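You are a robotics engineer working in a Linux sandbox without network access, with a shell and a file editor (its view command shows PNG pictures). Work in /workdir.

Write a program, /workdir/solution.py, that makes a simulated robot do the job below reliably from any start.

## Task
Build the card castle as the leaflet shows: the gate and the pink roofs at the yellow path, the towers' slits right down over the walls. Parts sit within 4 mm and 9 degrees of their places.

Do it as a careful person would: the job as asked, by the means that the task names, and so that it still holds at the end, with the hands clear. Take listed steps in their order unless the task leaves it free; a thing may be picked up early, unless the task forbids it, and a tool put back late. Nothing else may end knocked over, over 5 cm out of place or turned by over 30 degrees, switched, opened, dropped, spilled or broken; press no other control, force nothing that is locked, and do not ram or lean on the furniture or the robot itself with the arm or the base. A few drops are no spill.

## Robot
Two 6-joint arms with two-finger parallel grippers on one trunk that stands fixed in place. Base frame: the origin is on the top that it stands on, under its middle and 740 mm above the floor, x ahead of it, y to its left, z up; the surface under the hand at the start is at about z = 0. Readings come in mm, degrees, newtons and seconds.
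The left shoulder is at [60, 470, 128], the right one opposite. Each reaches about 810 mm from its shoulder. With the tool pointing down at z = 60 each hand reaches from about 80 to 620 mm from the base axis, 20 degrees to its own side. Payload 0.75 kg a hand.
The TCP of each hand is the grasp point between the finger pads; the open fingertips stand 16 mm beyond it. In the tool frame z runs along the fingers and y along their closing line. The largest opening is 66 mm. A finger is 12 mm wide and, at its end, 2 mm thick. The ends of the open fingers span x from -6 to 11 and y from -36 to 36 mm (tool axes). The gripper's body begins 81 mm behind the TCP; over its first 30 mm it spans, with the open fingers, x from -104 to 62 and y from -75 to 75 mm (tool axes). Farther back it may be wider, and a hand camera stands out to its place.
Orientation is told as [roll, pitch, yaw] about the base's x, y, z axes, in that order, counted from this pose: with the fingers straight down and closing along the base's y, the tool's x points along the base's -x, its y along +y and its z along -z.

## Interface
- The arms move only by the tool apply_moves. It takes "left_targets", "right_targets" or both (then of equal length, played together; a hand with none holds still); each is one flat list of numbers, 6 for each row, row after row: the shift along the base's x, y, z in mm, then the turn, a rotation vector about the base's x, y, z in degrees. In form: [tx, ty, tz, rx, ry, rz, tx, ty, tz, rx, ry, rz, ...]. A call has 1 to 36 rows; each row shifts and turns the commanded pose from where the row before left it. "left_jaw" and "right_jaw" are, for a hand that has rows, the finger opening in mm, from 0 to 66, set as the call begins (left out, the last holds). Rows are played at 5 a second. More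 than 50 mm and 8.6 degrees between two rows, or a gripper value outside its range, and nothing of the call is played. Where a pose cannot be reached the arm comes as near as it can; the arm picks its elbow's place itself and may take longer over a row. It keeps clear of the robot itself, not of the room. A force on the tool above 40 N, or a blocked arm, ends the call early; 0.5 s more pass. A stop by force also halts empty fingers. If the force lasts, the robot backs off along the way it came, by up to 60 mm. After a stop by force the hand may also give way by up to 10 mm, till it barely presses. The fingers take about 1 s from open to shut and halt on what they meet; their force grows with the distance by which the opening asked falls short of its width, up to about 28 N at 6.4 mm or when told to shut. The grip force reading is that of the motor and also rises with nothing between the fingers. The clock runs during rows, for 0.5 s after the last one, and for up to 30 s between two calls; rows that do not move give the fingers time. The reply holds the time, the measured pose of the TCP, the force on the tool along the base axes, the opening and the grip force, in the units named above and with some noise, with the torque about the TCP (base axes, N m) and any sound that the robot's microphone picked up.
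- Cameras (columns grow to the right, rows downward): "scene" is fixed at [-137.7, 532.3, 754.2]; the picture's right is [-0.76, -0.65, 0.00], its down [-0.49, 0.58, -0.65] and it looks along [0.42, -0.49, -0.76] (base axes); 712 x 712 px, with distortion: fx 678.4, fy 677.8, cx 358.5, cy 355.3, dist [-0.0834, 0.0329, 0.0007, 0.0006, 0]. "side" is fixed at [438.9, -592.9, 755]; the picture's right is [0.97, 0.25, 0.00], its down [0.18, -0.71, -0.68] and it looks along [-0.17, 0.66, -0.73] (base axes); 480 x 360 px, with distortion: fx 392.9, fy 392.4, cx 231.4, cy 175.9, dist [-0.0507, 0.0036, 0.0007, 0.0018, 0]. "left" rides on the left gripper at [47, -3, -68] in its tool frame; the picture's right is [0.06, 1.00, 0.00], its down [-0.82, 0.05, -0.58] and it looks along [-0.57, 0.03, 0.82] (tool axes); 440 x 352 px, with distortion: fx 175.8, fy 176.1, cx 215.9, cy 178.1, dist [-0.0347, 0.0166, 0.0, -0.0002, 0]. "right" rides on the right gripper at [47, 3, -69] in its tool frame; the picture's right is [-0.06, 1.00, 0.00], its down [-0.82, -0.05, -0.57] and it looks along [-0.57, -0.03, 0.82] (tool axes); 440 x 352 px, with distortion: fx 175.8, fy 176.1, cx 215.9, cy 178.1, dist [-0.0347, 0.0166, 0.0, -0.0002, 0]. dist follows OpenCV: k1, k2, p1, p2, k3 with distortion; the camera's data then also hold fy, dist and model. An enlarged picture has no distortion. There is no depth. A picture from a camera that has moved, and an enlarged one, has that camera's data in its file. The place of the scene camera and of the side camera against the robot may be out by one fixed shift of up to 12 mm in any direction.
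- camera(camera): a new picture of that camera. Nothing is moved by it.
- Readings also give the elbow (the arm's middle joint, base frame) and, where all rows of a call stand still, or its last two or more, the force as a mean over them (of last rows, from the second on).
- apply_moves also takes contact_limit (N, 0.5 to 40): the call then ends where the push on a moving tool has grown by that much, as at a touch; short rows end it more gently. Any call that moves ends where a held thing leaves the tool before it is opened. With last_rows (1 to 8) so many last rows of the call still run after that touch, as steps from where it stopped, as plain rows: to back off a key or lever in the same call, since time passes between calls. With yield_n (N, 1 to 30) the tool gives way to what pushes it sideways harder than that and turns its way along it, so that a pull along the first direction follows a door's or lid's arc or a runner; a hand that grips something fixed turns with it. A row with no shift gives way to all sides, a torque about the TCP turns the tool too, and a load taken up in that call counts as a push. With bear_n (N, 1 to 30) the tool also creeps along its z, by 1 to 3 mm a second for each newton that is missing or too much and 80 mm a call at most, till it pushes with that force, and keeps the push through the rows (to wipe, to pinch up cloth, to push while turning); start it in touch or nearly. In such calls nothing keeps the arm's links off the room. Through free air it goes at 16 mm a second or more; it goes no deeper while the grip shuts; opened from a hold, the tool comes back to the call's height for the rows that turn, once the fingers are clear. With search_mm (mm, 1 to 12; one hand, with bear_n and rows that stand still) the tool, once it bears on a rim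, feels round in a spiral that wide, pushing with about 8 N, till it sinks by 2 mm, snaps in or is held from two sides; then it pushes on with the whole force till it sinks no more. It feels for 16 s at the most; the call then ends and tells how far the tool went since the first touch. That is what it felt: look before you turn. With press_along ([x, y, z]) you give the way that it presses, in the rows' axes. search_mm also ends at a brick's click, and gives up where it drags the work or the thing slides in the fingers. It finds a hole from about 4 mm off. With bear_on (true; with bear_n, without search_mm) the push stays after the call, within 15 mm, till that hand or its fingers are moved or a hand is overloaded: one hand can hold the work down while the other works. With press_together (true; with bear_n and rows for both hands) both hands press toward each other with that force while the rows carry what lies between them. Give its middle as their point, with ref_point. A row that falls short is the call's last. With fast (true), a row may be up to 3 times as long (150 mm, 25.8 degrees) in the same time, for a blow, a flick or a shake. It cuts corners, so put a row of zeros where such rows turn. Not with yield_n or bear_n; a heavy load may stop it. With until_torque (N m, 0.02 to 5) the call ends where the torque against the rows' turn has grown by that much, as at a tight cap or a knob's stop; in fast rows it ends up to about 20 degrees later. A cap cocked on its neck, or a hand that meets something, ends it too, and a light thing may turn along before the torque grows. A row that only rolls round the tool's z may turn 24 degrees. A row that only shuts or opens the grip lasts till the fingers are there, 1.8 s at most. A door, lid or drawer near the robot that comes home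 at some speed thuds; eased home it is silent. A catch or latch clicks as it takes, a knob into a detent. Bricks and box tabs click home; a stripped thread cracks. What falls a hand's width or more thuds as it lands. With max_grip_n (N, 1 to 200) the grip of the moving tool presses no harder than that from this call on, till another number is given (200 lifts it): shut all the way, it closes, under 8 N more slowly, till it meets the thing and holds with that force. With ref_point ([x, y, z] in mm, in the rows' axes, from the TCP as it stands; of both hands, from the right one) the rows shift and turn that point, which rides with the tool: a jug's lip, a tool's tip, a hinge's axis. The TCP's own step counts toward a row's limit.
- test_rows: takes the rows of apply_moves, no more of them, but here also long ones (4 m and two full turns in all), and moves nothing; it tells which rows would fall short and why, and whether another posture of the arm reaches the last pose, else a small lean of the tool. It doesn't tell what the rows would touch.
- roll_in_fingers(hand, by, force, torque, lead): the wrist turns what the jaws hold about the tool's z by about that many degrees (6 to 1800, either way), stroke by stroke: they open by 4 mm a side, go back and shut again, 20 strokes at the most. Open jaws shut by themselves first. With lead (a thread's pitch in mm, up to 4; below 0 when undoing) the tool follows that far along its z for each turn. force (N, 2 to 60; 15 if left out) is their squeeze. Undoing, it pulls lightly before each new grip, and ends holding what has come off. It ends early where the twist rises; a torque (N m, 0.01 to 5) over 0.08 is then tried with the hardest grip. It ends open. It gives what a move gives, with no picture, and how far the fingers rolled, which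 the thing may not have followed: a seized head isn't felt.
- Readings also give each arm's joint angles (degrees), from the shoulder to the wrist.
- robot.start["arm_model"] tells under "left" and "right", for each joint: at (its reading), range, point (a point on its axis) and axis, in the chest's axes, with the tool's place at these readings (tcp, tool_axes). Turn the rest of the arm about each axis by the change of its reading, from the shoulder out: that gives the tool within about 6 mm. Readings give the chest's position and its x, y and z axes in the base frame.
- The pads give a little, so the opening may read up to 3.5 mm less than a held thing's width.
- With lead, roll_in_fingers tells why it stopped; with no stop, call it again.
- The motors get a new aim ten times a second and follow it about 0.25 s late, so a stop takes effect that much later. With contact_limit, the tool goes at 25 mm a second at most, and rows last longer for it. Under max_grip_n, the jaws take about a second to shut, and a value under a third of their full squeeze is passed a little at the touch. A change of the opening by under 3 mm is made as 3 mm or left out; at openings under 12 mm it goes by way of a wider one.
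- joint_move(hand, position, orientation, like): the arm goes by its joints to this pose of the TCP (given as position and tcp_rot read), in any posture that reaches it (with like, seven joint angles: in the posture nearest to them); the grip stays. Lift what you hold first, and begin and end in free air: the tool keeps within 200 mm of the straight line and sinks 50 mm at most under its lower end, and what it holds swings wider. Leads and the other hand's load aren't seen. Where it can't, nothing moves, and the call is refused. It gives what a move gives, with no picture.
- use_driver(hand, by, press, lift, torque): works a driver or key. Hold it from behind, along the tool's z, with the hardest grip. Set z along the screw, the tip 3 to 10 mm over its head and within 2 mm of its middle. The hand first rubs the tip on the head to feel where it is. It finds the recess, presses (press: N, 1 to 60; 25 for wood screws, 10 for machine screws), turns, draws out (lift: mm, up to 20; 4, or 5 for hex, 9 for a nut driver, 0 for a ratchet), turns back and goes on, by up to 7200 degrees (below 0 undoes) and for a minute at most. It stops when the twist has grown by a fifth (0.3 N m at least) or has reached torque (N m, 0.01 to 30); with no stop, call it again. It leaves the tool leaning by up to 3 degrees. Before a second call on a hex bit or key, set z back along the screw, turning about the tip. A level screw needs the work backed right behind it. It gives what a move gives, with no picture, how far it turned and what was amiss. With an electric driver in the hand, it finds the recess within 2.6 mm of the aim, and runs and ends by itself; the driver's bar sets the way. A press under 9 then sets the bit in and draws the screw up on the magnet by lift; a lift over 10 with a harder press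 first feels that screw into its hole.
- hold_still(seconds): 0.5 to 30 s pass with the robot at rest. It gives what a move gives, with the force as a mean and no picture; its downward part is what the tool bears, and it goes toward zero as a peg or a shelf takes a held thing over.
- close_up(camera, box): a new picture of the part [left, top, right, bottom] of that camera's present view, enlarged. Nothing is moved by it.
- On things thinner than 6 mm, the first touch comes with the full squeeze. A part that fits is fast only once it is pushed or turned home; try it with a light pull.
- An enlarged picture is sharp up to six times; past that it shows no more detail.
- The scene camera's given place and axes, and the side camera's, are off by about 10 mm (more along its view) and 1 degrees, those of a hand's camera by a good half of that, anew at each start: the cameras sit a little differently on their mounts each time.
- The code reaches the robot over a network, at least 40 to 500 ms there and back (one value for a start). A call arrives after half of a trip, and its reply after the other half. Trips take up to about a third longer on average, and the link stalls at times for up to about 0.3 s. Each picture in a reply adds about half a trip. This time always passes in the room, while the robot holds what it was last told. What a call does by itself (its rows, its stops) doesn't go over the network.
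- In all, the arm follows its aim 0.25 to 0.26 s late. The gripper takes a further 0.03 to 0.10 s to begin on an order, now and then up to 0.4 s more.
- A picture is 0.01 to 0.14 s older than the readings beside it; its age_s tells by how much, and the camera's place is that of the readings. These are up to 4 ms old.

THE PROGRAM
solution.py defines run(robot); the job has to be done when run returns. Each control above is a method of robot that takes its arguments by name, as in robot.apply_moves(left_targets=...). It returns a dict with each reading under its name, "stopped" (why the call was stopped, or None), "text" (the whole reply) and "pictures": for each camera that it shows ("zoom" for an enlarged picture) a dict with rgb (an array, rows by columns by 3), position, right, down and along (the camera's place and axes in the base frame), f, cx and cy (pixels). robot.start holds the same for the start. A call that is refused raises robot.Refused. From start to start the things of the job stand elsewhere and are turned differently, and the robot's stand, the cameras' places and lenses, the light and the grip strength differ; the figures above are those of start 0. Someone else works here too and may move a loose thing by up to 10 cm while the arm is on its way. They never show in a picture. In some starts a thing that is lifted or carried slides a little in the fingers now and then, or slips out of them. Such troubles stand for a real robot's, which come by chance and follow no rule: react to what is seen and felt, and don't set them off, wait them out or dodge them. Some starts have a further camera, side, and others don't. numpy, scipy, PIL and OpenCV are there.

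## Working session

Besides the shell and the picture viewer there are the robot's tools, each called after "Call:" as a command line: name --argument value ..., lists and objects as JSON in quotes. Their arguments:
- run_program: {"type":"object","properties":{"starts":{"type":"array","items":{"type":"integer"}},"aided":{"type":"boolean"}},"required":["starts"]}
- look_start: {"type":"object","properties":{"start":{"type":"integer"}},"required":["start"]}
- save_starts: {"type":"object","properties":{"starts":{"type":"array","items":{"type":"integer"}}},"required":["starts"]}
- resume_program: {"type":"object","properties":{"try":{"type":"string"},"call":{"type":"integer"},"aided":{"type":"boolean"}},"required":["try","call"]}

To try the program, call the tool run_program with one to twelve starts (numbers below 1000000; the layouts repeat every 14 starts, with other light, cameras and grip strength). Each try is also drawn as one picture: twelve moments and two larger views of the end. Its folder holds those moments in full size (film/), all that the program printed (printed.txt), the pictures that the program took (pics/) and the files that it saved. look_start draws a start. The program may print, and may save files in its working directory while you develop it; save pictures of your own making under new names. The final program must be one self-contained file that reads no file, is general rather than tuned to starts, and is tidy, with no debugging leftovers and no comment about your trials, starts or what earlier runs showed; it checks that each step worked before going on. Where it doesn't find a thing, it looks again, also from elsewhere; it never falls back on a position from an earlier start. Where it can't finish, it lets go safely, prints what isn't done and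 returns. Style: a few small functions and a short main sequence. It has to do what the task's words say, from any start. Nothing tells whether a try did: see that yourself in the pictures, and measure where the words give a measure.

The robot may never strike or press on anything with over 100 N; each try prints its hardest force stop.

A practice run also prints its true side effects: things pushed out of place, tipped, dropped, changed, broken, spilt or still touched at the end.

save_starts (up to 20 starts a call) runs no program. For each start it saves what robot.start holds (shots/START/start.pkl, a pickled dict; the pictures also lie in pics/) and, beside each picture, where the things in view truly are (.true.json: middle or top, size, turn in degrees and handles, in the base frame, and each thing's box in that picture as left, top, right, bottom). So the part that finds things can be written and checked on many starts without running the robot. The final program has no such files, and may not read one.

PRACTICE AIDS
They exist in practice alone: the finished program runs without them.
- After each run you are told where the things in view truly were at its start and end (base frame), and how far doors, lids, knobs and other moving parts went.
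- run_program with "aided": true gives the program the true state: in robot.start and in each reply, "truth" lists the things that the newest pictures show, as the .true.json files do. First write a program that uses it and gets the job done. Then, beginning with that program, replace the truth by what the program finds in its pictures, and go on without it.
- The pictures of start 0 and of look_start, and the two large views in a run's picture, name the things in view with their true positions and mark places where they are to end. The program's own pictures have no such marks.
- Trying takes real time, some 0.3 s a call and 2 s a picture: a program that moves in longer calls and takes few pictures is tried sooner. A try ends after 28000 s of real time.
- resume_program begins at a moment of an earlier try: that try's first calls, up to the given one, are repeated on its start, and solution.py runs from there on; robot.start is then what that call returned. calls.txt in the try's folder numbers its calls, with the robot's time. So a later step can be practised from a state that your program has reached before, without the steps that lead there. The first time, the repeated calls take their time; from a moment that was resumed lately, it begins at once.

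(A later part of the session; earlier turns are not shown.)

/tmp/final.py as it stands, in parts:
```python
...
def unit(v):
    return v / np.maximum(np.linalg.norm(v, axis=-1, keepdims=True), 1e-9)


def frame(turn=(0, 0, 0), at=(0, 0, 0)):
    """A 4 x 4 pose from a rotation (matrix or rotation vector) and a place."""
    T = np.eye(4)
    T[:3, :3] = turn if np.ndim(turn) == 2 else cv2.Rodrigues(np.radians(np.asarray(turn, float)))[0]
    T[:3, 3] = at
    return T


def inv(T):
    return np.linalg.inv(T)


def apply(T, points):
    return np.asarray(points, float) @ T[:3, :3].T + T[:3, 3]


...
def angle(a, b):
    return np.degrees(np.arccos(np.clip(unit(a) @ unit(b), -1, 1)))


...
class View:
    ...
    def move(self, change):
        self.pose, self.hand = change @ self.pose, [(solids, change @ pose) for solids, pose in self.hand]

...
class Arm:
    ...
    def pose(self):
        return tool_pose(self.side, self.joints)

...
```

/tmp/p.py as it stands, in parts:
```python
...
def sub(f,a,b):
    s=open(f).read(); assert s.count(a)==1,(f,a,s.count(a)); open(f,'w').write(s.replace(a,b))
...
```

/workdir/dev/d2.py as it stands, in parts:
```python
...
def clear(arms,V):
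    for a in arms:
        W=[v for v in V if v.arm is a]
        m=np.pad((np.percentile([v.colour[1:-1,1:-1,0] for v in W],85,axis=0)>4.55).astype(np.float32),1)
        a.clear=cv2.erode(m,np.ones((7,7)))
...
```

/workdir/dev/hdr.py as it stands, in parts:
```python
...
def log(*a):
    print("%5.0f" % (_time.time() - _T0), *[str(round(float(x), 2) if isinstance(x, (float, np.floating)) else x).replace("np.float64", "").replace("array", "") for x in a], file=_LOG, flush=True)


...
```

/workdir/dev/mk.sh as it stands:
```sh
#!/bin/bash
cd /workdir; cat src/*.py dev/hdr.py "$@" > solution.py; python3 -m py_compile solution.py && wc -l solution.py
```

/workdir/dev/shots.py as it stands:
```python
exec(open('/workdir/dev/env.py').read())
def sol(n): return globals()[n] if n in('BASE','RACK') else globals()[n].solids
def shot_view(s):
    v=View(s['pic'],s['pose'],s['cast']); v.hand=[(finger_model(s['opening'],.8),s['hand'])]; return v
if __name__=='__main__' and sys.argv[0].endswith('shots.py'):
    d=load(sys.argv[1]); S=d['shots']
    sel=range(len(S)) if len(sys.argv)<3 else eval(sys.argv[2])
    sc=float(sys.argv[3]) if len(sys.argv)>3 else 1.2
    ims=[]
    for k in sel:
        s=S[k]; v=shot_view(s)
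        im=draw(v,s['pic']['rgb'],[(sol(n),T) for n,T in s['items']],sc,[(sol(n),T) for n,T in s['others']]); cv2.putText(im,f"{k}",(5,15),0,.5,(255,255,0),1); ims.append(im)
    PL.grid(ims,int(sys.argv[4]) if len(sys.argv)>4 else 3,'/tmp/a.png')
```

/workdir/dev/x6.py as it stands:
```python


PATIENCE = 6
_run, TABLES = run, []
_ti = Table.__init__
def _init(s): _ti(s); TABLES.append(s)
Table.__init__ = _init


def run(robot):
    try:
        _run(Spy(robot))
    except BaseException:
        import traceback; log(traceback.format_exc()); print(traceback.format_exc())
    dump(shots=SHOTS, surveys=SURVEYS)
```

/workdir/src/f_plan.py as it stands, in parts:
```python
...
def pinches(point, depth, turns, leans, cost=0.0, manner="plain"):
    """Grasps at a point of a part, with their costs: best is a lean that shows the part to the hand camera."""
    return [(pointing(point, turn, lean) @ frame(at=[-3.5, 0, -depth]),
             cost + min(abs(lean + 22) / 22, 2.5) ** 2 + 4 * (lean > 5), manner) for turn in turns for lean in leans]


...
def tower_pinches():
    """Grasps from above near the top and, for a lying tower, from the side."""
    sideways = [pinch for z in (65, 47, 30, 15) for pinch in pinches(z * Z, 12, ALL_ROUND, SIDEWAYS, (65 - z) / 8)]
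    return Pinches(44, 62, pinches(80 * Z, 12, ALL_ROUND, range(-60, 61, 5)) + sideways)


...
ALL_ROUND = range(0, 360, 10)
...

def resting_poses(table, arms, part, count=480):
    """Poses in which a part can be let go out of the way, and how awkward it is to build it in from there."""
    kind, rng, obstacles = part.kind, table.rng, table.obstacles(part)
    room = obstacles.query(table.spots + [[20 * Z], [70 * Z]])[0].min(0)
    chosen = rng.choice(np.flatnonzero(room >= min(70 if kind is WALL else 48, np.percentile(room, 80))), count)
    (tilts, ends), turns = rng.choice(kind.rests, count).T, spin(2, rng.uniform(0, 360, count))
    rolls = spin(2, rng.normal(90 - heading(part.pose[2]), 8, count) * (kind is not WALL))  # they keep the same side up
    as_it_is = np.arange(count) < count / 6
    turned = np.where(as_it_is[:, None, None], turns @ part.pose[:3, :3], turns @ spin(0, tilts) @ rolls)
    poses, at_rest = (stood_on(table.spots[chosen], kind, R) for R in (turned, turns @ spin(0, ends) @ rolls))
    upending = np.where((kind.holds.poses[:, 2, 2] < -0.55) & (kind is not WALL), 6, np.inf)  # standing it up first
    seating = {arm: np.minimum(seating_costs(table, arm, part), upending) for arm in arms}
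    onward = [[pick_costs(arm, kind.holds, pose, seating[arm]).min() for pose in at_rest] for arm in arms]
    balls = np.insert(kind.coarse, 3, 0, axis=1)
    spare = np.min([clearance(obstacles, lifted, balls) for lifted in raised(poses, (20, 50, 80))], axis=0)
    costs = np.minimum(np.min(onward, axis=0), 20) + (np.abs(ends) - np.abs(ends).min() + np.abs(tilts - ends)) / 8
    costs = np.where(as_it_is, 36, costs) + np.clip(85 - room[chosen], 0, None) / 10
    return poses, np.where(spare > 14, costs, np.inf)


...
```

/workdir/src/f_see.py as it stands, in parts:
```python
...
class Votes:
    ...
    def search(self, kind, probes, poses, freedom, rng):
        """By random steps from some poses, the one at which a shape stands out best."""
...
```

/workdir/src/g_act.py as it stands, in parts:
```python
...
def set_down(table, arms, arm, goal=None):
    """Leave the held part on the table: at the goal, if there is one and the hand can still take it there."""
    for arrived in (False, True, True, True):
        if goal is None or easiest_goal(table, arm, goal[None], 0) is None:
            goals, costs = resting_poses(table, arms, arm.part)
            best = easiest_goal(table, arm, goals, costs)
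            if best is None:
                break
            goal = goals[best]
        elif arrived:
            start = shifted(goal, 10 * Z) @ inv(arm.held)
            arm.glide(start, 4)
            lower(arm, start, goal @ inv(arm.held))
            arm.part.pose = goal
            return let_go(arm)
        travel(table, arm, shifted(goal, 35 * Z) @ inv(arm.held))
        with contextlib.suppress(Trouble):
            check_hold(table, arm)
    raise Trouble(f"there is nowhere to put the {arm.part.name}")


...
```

```bash
cd /workdir; awk '$1>=734 && $1<=1042' runs/048_start131/log.txt | grep -v "   built\|  not " | cut -c1-170 | head -90
```

```text
  734 slits 167.38 110.53 0 1 0
  734 study tower [ 273. -436.   22.] [-2.77  2.24  0.51 -5.84 -4.76  0.01] 0.9 #324 #325 #326
  735 costs [(([ 273., -436.]), [(15.8)])]
  736 == move tower [ 273. -436.   22.] 5 [105. -47.  14.] right 15.81 40.0 524
  737 refit tower [ 0.3  -0.66  0.34  0.25  0.52  0.36] 0.92 [235] #327
  740 refit tower [ 0.07 -0.25  0.42 -0.14 -0.16  0.11] 0.73 [112] #328
  743 gripped 43.0 4.7 [-0.09 -0.4   2.19 -0.25  0.17 -0.01]
  747 refit tower [ -0.26   0.45 -13.12   5.21  -6.3   -0.29] 0.84 [81] #329
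  747 slits 167.38 110.53 0 1 0
  747 refit tower [-0.07  0.04  0.35 -0.26  0.07 -0.08] 0.85 [83] #330
  754 base [ 0.76  1.06  0.57  0.01 -0.01 -0.08] 0.87 185 #331
  755 base [ 0.7   0.54  0.2  -0.    0.   -0.21] 0.93 222 #332
  755 refit wall [-0.13 -0.36 -0.65  0.43 -0.32  0.09] 0.91 [102] #333
  755 refit gate [-0.55  0.23 -0.16 -0.08 -0.79 -0.12] 0.55 [63] #334
  756 refit tower [ 0.76  0.61  0.02  0.41 -0.52 -0.1 ] 1.0 [97] #335
  756 slits 167.38 110.53 0 1 0
  756 refit tower [ 0.78  0.75  0.02  0.48 -0.5  -0.08] 1.0 [96] #336
  757 base [-0.88 -0.19  0.12  0.   -0.    0.07] 0.68 63 #337
  757 offset [-1.04 -1.06  0.  ]
  759 base [-0.02  0.43  0.02  0.02  0.    0.08] 0.64 42 #338
  759 refit tower [ 0.29  0.36  0.05  0.21 -0.19  0.  ] 0.98 [98] #339
  759   insert 72 [-0.16 -1.4   0.66 -0.44  0.31  0.29] 1
  760 base [ 0.16 -0.06 -0.04  0.02  0.    0.09] 0.71 44 #340
  761 refit tower [ 0.29  0.36  0.    0.24 -0.18  0.01] 1.0 [97] #341
  761   insert 67 [ 1.4  -2.36  0.36 -0.83 -0.03 -0.06] 3
  762 base [-0.12 -0.02 -0.12  0.02  0.    0.1 ] 0.65 41 #342
  762 refit tower [ 0.3   0.38 -0.01  0.25 -0.2  -0.04] 0.99 [96] #343
  762   insert 67 [-1.55 -0.37  2.14 -0.09  0.19 -0.01] -2
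  763 base [-0.1  -0.11 -0.21  0.02  0.   -0.01] 0.68 44 #344
  763 refit tower [ 0.29  0.38  0.01  0.24 -0.18 -0.02] 0.97 [96] #345
  763   insert 62 [ 0.36 -0.55 -0.18 -0.21 -0.1   0.18] 1
  765 base [ 0.09  0.15 -0.02  0.    0.   -0.02] 0.69 48 #346
  765 refit tower [ 0.51  0.24 -0.04  0.23 -0.53 -0.02] 0.99 [96] #347
  765   insert 58 [ 2.38 -0.3  -0.32 -0.22  0.37 -0.29] 5
  767 base [ 0.01  0.02 -0.11  0.01  0.   -0.02] 0.74 50 #348
  767 refit tower [-0.06 -0.18  2.92  0.79 -1.43 -0.03] 0.93 [93] #349
  767   insert 54 [ 3.08  0.07 -2.77 -0.9   1.27 -0.4 ] 6
  770 base [ 0.26  0.14 -0.04  0.   -0.   -0.06] 0.77 62 #350
  770 refit tower [ 0.09  0.02  2.57  0.53 -0.73  0.  ] 0.58 [56] #351
  770   insert 54 [ 3.08 -0.87 -3.45 -0.79  0.46 -0.31] 3
  774 base [-0.21 -0.13 -0.07  0.01 -0.   -0.15] 0.82 67 #352
  774 refit tower [ 0.34  0.14 -0.38  0.14 -0.23  0.01] 0.72 [71] #353
  774   insert 54 [-2.44  1.47  0.63  0.17  0.49 -0.24] 1
  777 base [ 0.05 -0.05 -0.15  0.01 -0.   -0.01] 0.55 39 #354
  777 refit tower [ 0.36  0.13 -0.38  0.14 -0.27 -0.01] 0.71 [70] #355
  777   insert 51 [-0.25 -1.92 -0.43 -0.47  0.26  0.04] 2
  780 base [-0.1  -0.13 -0.08  0.01 -0.    0.08] 0.49 38 #356
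  780 refit tower [ 0.28  0.63  1.35  0.66  0.53 -0.03] 0.99 [96] #357
  780   insert 48 [ 1.79 -0.98 -1.07 -1.12 -1.17 -0.56] 8
  783 base [-0.1   0.2  -0.09  0.    0.   -0.  ] 0.39 29 #358
  783 refit tower [ 0.06  0.39  3.27  0.52  1.62 -0.07] 0.83 [80] #359
  783   insert 44 [ 0.78 -0.94 -4.29 -0.91 -1.8  -0.21] 7
  786 base [ 0.11 -0.02  0.04 -0.    0.    0.02] 0.47 28 #360
  786 refit tower [ 0.11  0.05  2.99  0.33  1.27 -0.01] 0.6 [61] #361
  786   insert 44 [-0.57  0.36 -3.   -0.49 -1.43  0.26] 10
  791 base [ 0.1  -0.18 -0.09  0.01  0.    0.01] 0.46 21 #362
  791 refit tower [-0.21 -0.19 -1.85 -0.05 -0.28  0.04] 0.61 [59] #363
  791   insert 44 [-0.18  0.41 -0.53 -0.15  0.27 -0.13] 9
  794 base [ 0.18  0.21  0.04 -0.    0.   -0.  ] 0.13 6 #364
  794 refit tower [ 0.13  0.16  2.71 -1.18  0.62  0.01] 0.66 [63] #365
  794   insert 40 [ 0.8   0.28 -1.76  1.35 -0.05 -0.2 ] 4
  797 base [-0.    0.07  0.   -0.   -0.    0.  ] 0.13 4 #366
  797 refit tower [-0.19  0.05  1.32 -0.53  0.39  0.01] 0.65 [64] #367
  797   insert 35 [-2.58  1.5   0.08  0.82  0.09  0.56] 1
  800 base [ 0.02 -0.03 -0.    0.    0.    0.02] 0.18 6 #368
  800 refit tower [-0.21  0.15  2.19 -0.9   0.49 -0.02] 0.72 [70] #369
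  800   insert 27 [-1.17  1.14 -1.06  1.03 -0.47  0.18] 5
  804 base [ 0.07 -0.08  0.01 -0.   -0.    0.  ] 0.19 5 #370
  804 refit tower [ 0.23 -0.03 -0.32 -0.82  0.5   0.  ] 0.68 [67] #371
  804   insert 18 [-2.27 -2.43 -6.55 -0.06 -0.4   0.33] 7
  807 base [-0.03 -0.03 -0.01  0.    0.   -0.  ] 0.11 4 #372
  807 refit tower [ 0.31  0.04 -0.58 -0.71  0.65 -0.01] 0.66 [65] #373
  807   insert 18 [ 2.08  0.02  4.17  0.53 -0.62 -0.23] 9
  810 base [ 0.03 -0.17  0.01  0.   -0.   -0.  ] 0.06 2 #374
  810 refit tower [ 0.15  0.44  3.57 -1.61  0.78 -0.03] 0.49 [50] #375
  810   insert 10 [ 0.79  1.01  3.73  0.24 -0.15 -0.16] 6
  819 refit tower [-13.79  -8.91   5.01  -8.11  11.12  -0.3 ] 0.92 [90] #376
  819 slits 167.38 110.53 0 1 0
  819 refit tower [-2.44 -1.11  1.03 -0.74  1.68  0.16] 0.94 [91] #377
  819 !! TROUBLE the tower sits badly in the fingers 585 
  834 refit tower [-0.53 -0.21  0.01 -0.16  0.35  0.02] 0.88 [82] #378
  834 slits 167.38 110.53 0 1 0
  834 refit tower [-0.19 -0.09  0.02 -0.05  0.12  0.03] 0.86 [83] #379
  851 base [-0.44 -1.54 -0.08 -0.02 -0.06  0.22] 0.74 186 #380
  851 base [-0.05 -0.09 -0.12 -0.02  0.02  0.  ] 0.74 183 #381
  851 base [-0.66  1.63 -0.18  0.7  -0.24 -0.  ] 0.77 209 #382
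  851 refit tower [-0.09 -0.12 -0.2  -0.11  0.01 -0.3 ] 0.79 [240] #383 #384
  851 refit tower [-0.37 -0.16 -0.09 -0.06 -0.12 -1.16] 0.8 [250] #385 #386
  852 refit tower [-0.16  0.02  0.09 -0.55 -0.46 -0.13] 0.08 [15] #387 #388
  852 refit wall [ 0.07  0.09 -0.02 -0.21 -0.16  0.  ] 0.87 [109] #389 #390
```

View /workdir/runs/048_start131/film.png

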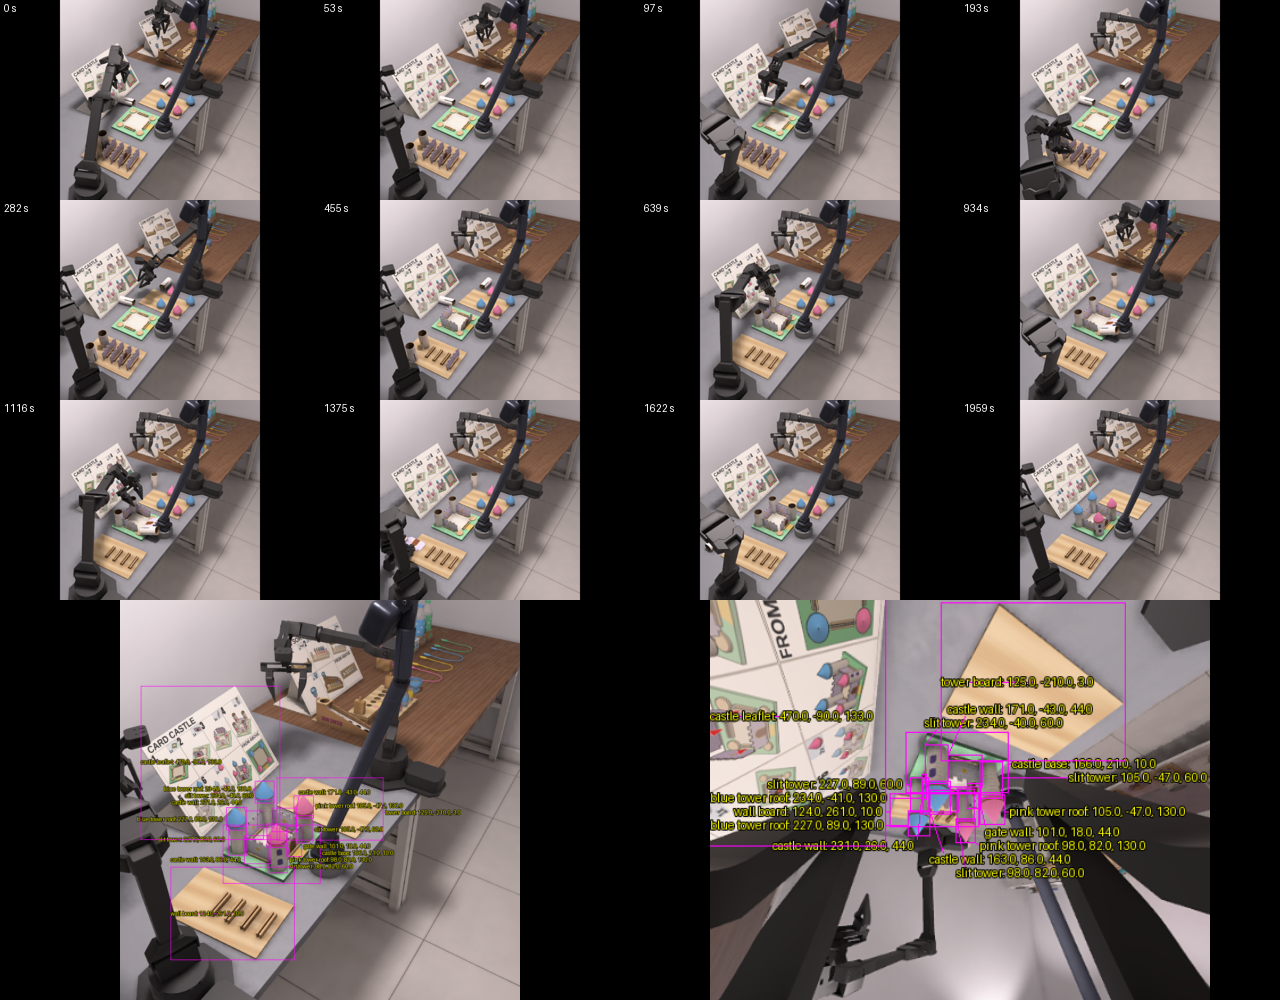

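```bash
cd /workdir; cat > dev/ins.py <<'E'
import glob,re,sys
tot=0
for f in sorted(sum((glob.glob(f'/workdir/runs/{p}*/log.txt') for p in sys.argv[1:]),[])):
    L=open(f).read().split('\n'); move=None; seq=[]
    def flush():
        global tot
        if seq:
            tot+=1
            h=[s[0] for s in seq]
            if h[-1]!=0 or h.count(0)>=6 or len(h)>(22 if 'tower' in move else 12):
                print(f.split('/')[-2],move[:75],'| n',len(h),'last',seq[-1][1][9:75],'| fit',seq[-1][2])
        seq.clear()
    for k,l in enumerate(L):
        if '== move' in l: flush(); move=l.strip().replace('== move','')
        elif ' offset ' in l: flush()
        elif '  insert ' in l:
            seq.append((int(l.split('insert')[1].split()[0]),l,re.search(r'\] ([\d.]+ \[\d+\])',L[k-1]).group(1)))
    flush()
print(tot)
E
python3 dev/ins.py 041 042 043 045 046 047 048
```

```text
041_start11 269  tower [205. 159.  54.] 5 [243.  17.  13.] left 0.01 -20.0 278 | n 23 last nsert 0 [ 0.62  0.52  1.03 -0.07  0.09 -0.15] 4 | fit 0.89 [249]
041_start7 296  tower [  93. -332.   48.] 4 [237. -50.  13.] right 0.16 -30.0 297 | n 6 last nsert 54 [-6.5   3.09  1.84  0.29  0.19  0.81] 4 | fit 0.21 [59]
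041_start7 296  tower [  93. -332.   48.] 4 [237. -50.  13.] right 0.16 -30.0 297 | n 11 last nsert 35 [-0.14 -1.69 -4.63 -0.63  0.37  0.13] 4 | fit 0.44 [109]
046_start104 634  tower [210. 312.  55.] 7 [226.  90.  13.] left 0.01 -20.0 277 | n 10 last nsert 35 [-1.57  0.26 -4.24  0.77  0.73  0.  ] 6 | fit 0.33 [98]
046_start104 728  tower [ 254. -145.   55.] 6 [226. -40.  14.] right 0.01 -20.0 364 | n 10 last nsert 40 [ 0.09 -0.07  1.41 -0.15  0.05 -0.19] 1 | fit 0.45 [126]
047_start113 543  tower [235. 271.  54.] 4 [141.  61.  11.] left 0.33 -30.0 348 | n 12 last nsert 35 [ 1.18 -0.68  0.45  0.14 -0.2   0.02] 6 | fit 0.44 [101]
047_start117 743  blue roof [  -4. -290.   40.] 11 [228.  91.  98.] right 2.05 -45.0 598 | n 6 last nsert 5 [ 0.97 -0.66  1.38  0.04 -0.3  -0.24] 2 | fit 0.39 [52]
047_start117 743  blue roof [  -4. -290.   40.] 11 [228.  91.  98.] right 2.05 -45.0 598 | n 6 last nsert 5 [ 1.81 -0.64 -2.43  5.28  6.39  0.17] 4 | fit 0.74 [108]
047_start119 625  tower [252. 454.  21.] 7 [108. -26.  13.] left 2.57 -45.0 509 | n 13 last nsert 44 [ 0.1   0.82 -3.17 -0.69  0.74  0.43] 4 | fit 0.81 [165]
047_start124 672  tower [ 340. -427.   49.] 5 [ 90. -46.  13.] right 1.39 -40.0 467 | n 10 last nsert 40 [-1.2   2.48  3.29  0.69  0.38  0.  ] 4 | fit 0.3 [66]
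047_start124 889  blue roof [  -1. -256.   41.] 11 [221.  83.  98.] right 4.16 -40.0 695 | n 7 last nsert 2 [ 1.26 -1.72 -0.32 -0.31 -0.3  -0.36] 7 | fit 0.4 [49]
047_start124 889  blue roof [  -1. -256.   41.] 11 [221.  83.  98.] right 4.16 -40.0 695 | n 5 last nsert 5 [ 2.05 -1.35 -2.49  4.89  4.75 -0.45] 3 | fit 0.65 [73]
048_start128 796  tower [ 323. -378.   52.] 5 [100. -94.  20.] right 0.8 -35.0 558 | n 8 last nsert 44 [ 0.42  0.76 -0.98  0.01 -0.29  0.32] 3 | fit 0.36 [93]
048_start128 796  tower [ 323. -378.   52.] 5 [100. -94.  20.] right 0.8 -35.0 558 | n 9 last nsert 40 [ 1.11  0.12 -1.39  0.13 -0.38  0.  ] 2 | fit 0.47 [132]
048_start131 736  tower [ 273. -436.   22.] 5 [105. -47.  14.] right 15.81 40.0 524 | n 19 last nsert 10 [ 0.79  1.01  3.73  0.24 -0.15 -0.16] 6 | fit 0.49 [50]
048_start131 1545  blue roof [  -4. -290.   40.] 11 [227.  91.  99.] right 2.28 -45.0 10 | n 7 last nsert 5 [ 1.38 -1.33  0.43  7.35  4.44  0.09] 2 | fit 0.84 [100]
048_start132 420  tower [209. 312.  55.] 7 [225.  90.  14.] left 0.01 -20.0 279 | n 9 last nsert 48 [-2.6  -0.67  0.37 -0.21  0.29 -0.69] 2 | fit 0.23 [68]
048_start134 671  tower [216. 169.  53.] 4 [109.  35.  12.] left 0.86 -35.0 467 | n 13 last nsert 44 [-2.44 -1.95 -2.79 -0.26  1.82 -0.02] 3 | fit 0.84 [203]
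048_start136 518  tower [ 220. -309.   54.] 6 [243. -78.  13.] right 0.01 -20.0 316 | n 11 last nsert 40 [-1.1  -1.01 -1.82 -0.62 -0.53  0.46] 8 | fit 0.42 [110]
481
```

```bash
cd /workdir; python3 dev/shots.py 048_start131 "[339,349,357,359,365,369,371,375,376]" 1
```

```text
(no output)
```

View /tmp/a.png

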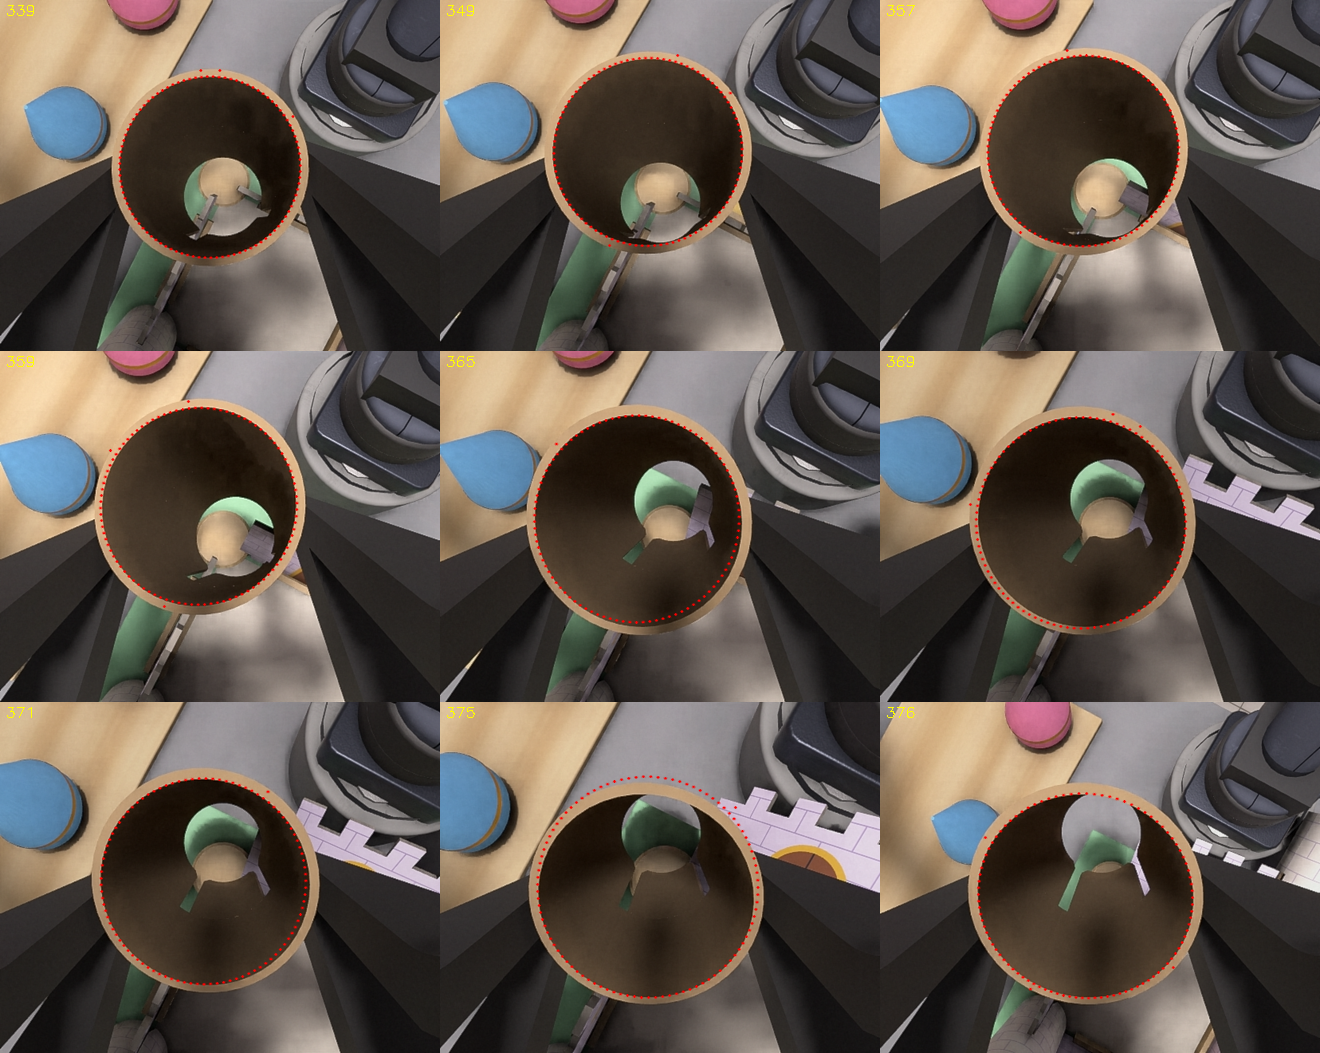

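```bash
cd /workdir; cat dev/shots.py; sed -n 1,200p dev/hdr.py | head -90
```

```text
exec(open('/workdir/dev/env.py').read())
def sol(n): return globals()[n] if n in('BASE','RACK') else globals()[n].solids
def shot_view(s):
    v=View(s['pic'],s['pose'],s['cast']); v.hand=[(finger_model(s['opening'],.8),s['hand'])]; return v
if __name__=='__main__' and sys.argv[0].endswith('shots.py'):
    d=load(sys.argv[1]); S=d['shots']
    sel=range(len(S)) if len(sys.argv)<3 else eval(sys.argv[2])
    sc=float(sys.argv[3]) if len(sys.argv)>3 else 1.2
    ims=[]
    for k in sel:
        s=S[k]; v=shot_view(s)
        im=draw(v,s['pic']['rgb'],[(sol(n),T) for n,T in s['items']],sc,[(sol(n),T) for n,T in s['others']]); cv2.putText(im,f"{k}",(5,15),0,.5,(255,255,0),1); ims.append(im)
    PL.grid(ims,int(sys.argv[4]) if len(sys.argv)>4 else 3,'/tmp/a.png')


import pickle, time as _time
np.set_printoptions(suppress=True, precision=2, linewidth=200)
_LOG = open("log.txt", "w")
_T0 = _time.time()
REC, START = [], []


def log(*a):
    print("%5.0f" % (_time.time() - _T0), *[str(round(float(x), 2) if isinstance(x, (float, np.floating)) else x).replace("np.float64", "").replace("array", "") for x in a], file=_LOG, flush=True)


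class Spy:
    def __init__(s, robot):
        s.robot, s.start, s.Refused, s.truth = robot, robot.start, robot.Refused, robot.start.get("truth")
        START.append(dict(robot.start)); SPY.append(s)

    def __getattr__(s, name):
        def call(**kw):
            r = getattr(s.robot, name)(**kw)
            s.truth = r.get("truth") or s.truth
            REC.append((name, kw, r))
            return r
        return call


def dump(**kw):
    pickle.dump(dict(rec=REC, start=START[0], **kw), open("log.pkl", "wb"))


SHOTS, SPY = [], []


def shot(view, solids, pose, others=()):
    names = {id(k.solids): n for n, k in dict(WALL=WALL, TOWER=TOWER, BLUE=BLUE, PINK=PINK).items()}
    names[id(BASE)] = "BASE"; names[id(RACK)] = "RACK"
    SHOTS.append(dict(pic=view.picture, pose=view.pose, hand=view.hand[0][1], opening=view.arm.opening, cast=view.arm.cast.copy(), items=[(names[id(solids)], pose)],
                      others=[(names[id(s)], T) for s, T in others if id(s) in names], truth=SPY[0].truth))
    return "#%d" % (len(SHOTS) - 1)


SURVEYS = []


def snapshot(table, views):
    SURVEYS.append(dict(base=table.base, leaflet=table.leaflet, spots=table.spots, rack=table.rack, call=len(REC), parts=[(p.kind.name, p.pose, p.gate, p.place, p.suspect) for p in table.parts],
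                        clear={v.arm.side: v.arm.clear for v in views}, calib={v.arm.side: (v.arm.offsets, v.arm.mount, v.arm.cast) for v in views},
                        views=[dict(pic=v.picture, pose=v.pose, hand=v.hand[0][1], opening=66, cast=v.arm.cast.copy(), side=v.arm.side) for v in views],
                        truth=[t for _, _, r in REC[-45:] for t in r.get("truth") or []]))
    return len(SURVEYS) - 1


def truth_of(part):
    T = [t for t in SPY[0].truth or [] if part.name.split()[0] in t["name"] and ("roof" in t["name"]) == ("roof" in part.name) and "board" not in t["name"]]
    if T:
        t = min(T, key=lambda t: np.linalg.norm(t["centre"] - part.middle))
        return t["centre"], t["yaw"], t["tilt"]
```

```bash
cd /workdir; for x in "048_start128 796" "048_start132 420" "048_start136 518" "047_start113 543"; do set -- $x; echo "## $1"; awk -v a=$2 '$1>=a && $1<=a+60' runs/$1/log.txt | grep -B1 -A3 "insert" | grep -v "base" | awk '/refit tower/ && ($(NF-2)<0.5) {print prev2; print prev; print; getline; print; getline; print; getline; print} {prev2=prev; prev=$0}' | cut -c1-130; done
```

```text
## 048_start128
  826 refit tower [-0.81  0.07  0.07  0.05  0.61  0.03] 0.91 [228] #361
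  826   insert 48 [-0.17 -0.4  -0.03 -0.05 -0.65  0.15] 5
  829 refit tower [-1.52 -1.97 -0.51 -0.48  2.46  1.48] 0.36 [93] #363
  829   insert 44 [ 0.42  0.76 -0.98  0.01 -0.29  0.32] 3
  832 refit tower [-9.42  1.39  1.1   1.05  6.99  0.29] 0.82 [239] #364
  832 slits 220.01 10.24 0 1 0
## 048_start132
  459 refit tower [-5.73 -4.38  0.79 -3.27  4.29  0.16] 0.95 [264] #148
  459   insert 51 [ 3.62  4.73 -1.17  3.69 -4.25 -0.37] 3
  465 refit tower [-0.79 -0.19  0.29  0.25 -0.31  0.09] 0.23 [68] #150
  465   insert 48 [-2.6  -0.67  0.37 -0.21  0.29 -0.69] 2
  469 refit tower [-8.31 -7.7   2.31 -5.86  6.49  1.04] 0.9 [227] #151
  469 slits 134.65 27.84 0 1 0
## 048_start136
  563 refit tower [ 5.92 -5.16  0.32 -3.79 -4.3   1.66] 0.96 [269] #165
  563   insert 44 [-6.19  5.93  0.64  3.78  4.14 -1.64] 2
  568 refit tower [ 1.23 -0.39  1.45 -1.89 -1.68 -1.94] 0.42 [110] #167
  568   insert 40 [-1.1  -1.01 -1.82 -0.62 -0.53  0.46] 8
  573 refit tower [ 6.55 -7.07  1.16 -5.02 -4.46  0.56] 0.92 [223] #168
  573 slits 144.34 19.03 0 1 0
## 047_start113
  588 refit tower [-4.59 -2.23  4.65 -1.76  3.41 -0.57] 0.97 [224] #213
  588   insert 35 [ 7.71  1.76 -5.62  1.77 -4.13  0.69] 5
  592 refit tower [-1.03 -1.25  4.34 -0.95  1.54  1.96] 0.44 [101] #215
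  592   insert 35 [ 1.18 -0.68  0.45  0.14 -0.2   0.02] 6
  596 refit tower [-7.38 -3.29  5.37 -2.14  5.21  0.06] 0.86 [194] #216
  597 slits 42.32 19.76 0 1 0
```

```bash
cd /workdir; python3 dev/shots.py 048_start136 "[537,538,539,540]" 1 4; grep -A40 '!!' runs/048_start136/log.txt | grep -E "found|not |study|known pink|stock" | cut -c1-150
```

```text
  995   not pink roof [119.  58. 131.] 1 0 0.0 0
  996   found pink roof [ 126. -281.   40.] 3 0 0.89 218
  996 stock [('blue roof', ([244., -78., 131.]), 1, 10), ('blue roof', ([249.,  52., 131.]), 1, 11), ('pink roof', ([115., -73., 132.]), 0, 9), ('wall
```

View /tmp/a.png

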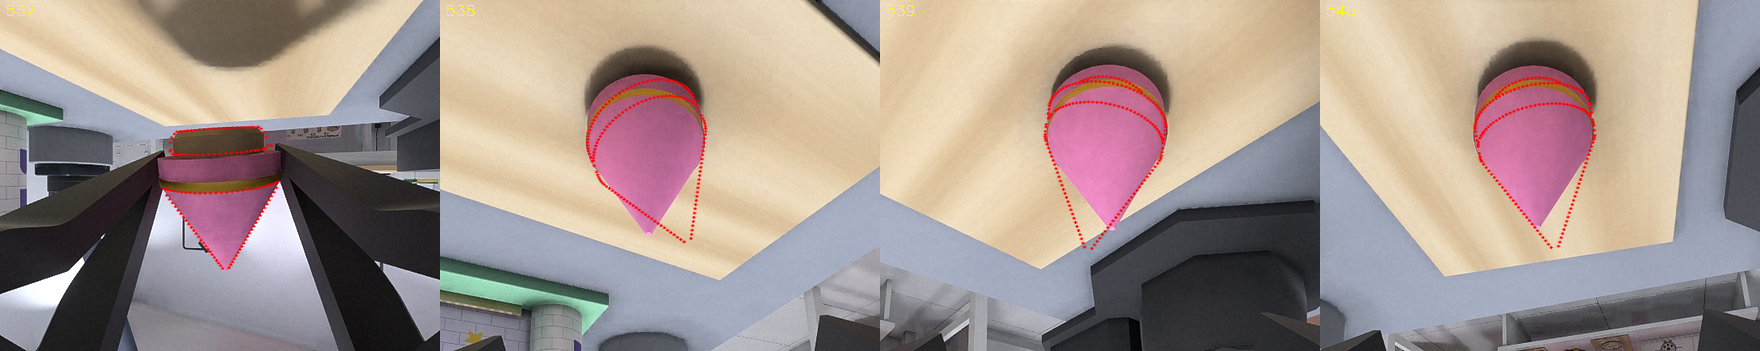

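```bash
cd /workdir; cat > /tmp/e.py <<'E'
exec(open('/tmp/p.py').read())
sub('src/f_plan.py','''    """Grasps from above near the top and, for a lying tower, from the side."""
''','''    """Grasps near the top and, for a lying tower, from the side; none in which the camera looks down the tube."""
''')
sub('src/f_plan.py','''pinches(80 * Z, 12, ALL_ROUND, range(-60, 61, 5)) + sideways)''','''pinches(80 * Z, 12, ALL_ROUND, [*range(-60, 6, 5), 55, 60]) + sideways)''')
sub('src/f_plan.py','''def resting_poses(''','''def settled(kind, pose):
    """The pose to which a part tips over its lowest point when it is let go."""
    tilt, points = angle(pose[:3, 2], Z), apply(pose, kind.coarse)
    end = min(np.abs(kind.rests)[:, 1], key=lambda end: abs(end - tilt))
    pivot = frame(at=points[points[:, 2].argmin()])
    return pivot @ frame(unit(np.cross(Z, pose[:3, 2])) * (end - tilt)) @ inv(pivot) @ pose


def resting_poses(''')
sub('src/g_act.py','''            arm.part.pose = goal
''','''            arm.part.pose = settled(arm.part.kind, goal)
''')
E
python3 /tmp/e.py; cat dev/x8.py
```

```text
# harness: lets the part go somewhere on its way, then leaves the rest to the program
DROP_KINDS, DROP_MAX, STOP_AT = ("wall",), 4, 4
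PATIENCE = 6
_travel, _make_move, _DROPS, _RNG = travel, make_move, [], []


def travel(table, arm, goal, **options):
    if not _RNG:
        _RNG.append(np.random.default_rng(int(abs(table.base[0, 3]) * 1000)))
    rng, part = _RNG[0], arm.part
    far = np.linalg.norm(gap(arm.pose, goal)[:2]) > 90
    if part is None or not far or part.kind.name.split()[-1] not in DROP_KINDS or len(_DROPS) >= DROP_MAX or any(n == len(table.built()) for n in _DROPS) or rng.random() > 0.7:
        return _travel(table, arm, goal, **options)
    _DROPS.append(len(table.built()))
    route = [arm.joints, *plan_route(arm, goal, table.obstacles(arm.part), bulk(arm))]
    dense = np.concatenate([np.linspace(a, b, int(np.abs(a - b).max() / 4) + 2)[1:] for a, b in zip(route, route[1:])])
    way = np.r_[0, np.cumsum(np.linalg.norm(np.diff(tool_pose(arm.side, dense)[:, :3, 3], axis=0), axis=1))]
    share = rng.uniform(0.05, 0.95)
    k = min(np.searchsorted(way, share * way[-1]), len(dense) - 1)
    arm.follow(dense[:k + 1])
    log("!! DROP", part.name, apply(arm.pose @ arm.held, part.kind.top / 2 * Z), share)
    arm.follow([*dense[k:k + 3], dense[min(k + 2, len(dense) - 1)]], jaw=min(66, arm.opening + 14))
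    arm.set_jaw(min(66, arm.opening + 14), rows=2)
    raise Trouble("dropped")


class _Enough(BaseException):
    pass


def make_move(table, arms):
    if len(table.built()) >= STOP_AT:
        raise _Enough()
    _make_move(table, arms)


def run(robot):
    try:
        _run(Spy(robot))
    except _Enough:
        print("enough built")
    except BaseException:
        import traceback; log(traceback.format_exc()); print(traceback.format_exc())
    dump(shots=SHOTS, surveys=SURVEYS)
```

```bash
cd /workdir; sed -e 's/^DROP_KINDS, DROP_MAX, STOP_AT = .*/DROP_KINDS, DROP_MAX, STOP_AT = ("tower", "roof"), 4, 13/' -e 's/rng.random() > 0.7/rng.random() > 0.45/' dev/x8.py > dev/x9.py; dev/mk.sh dev/x6.py dev/x9.py
```

```text
2084 solution.py
```

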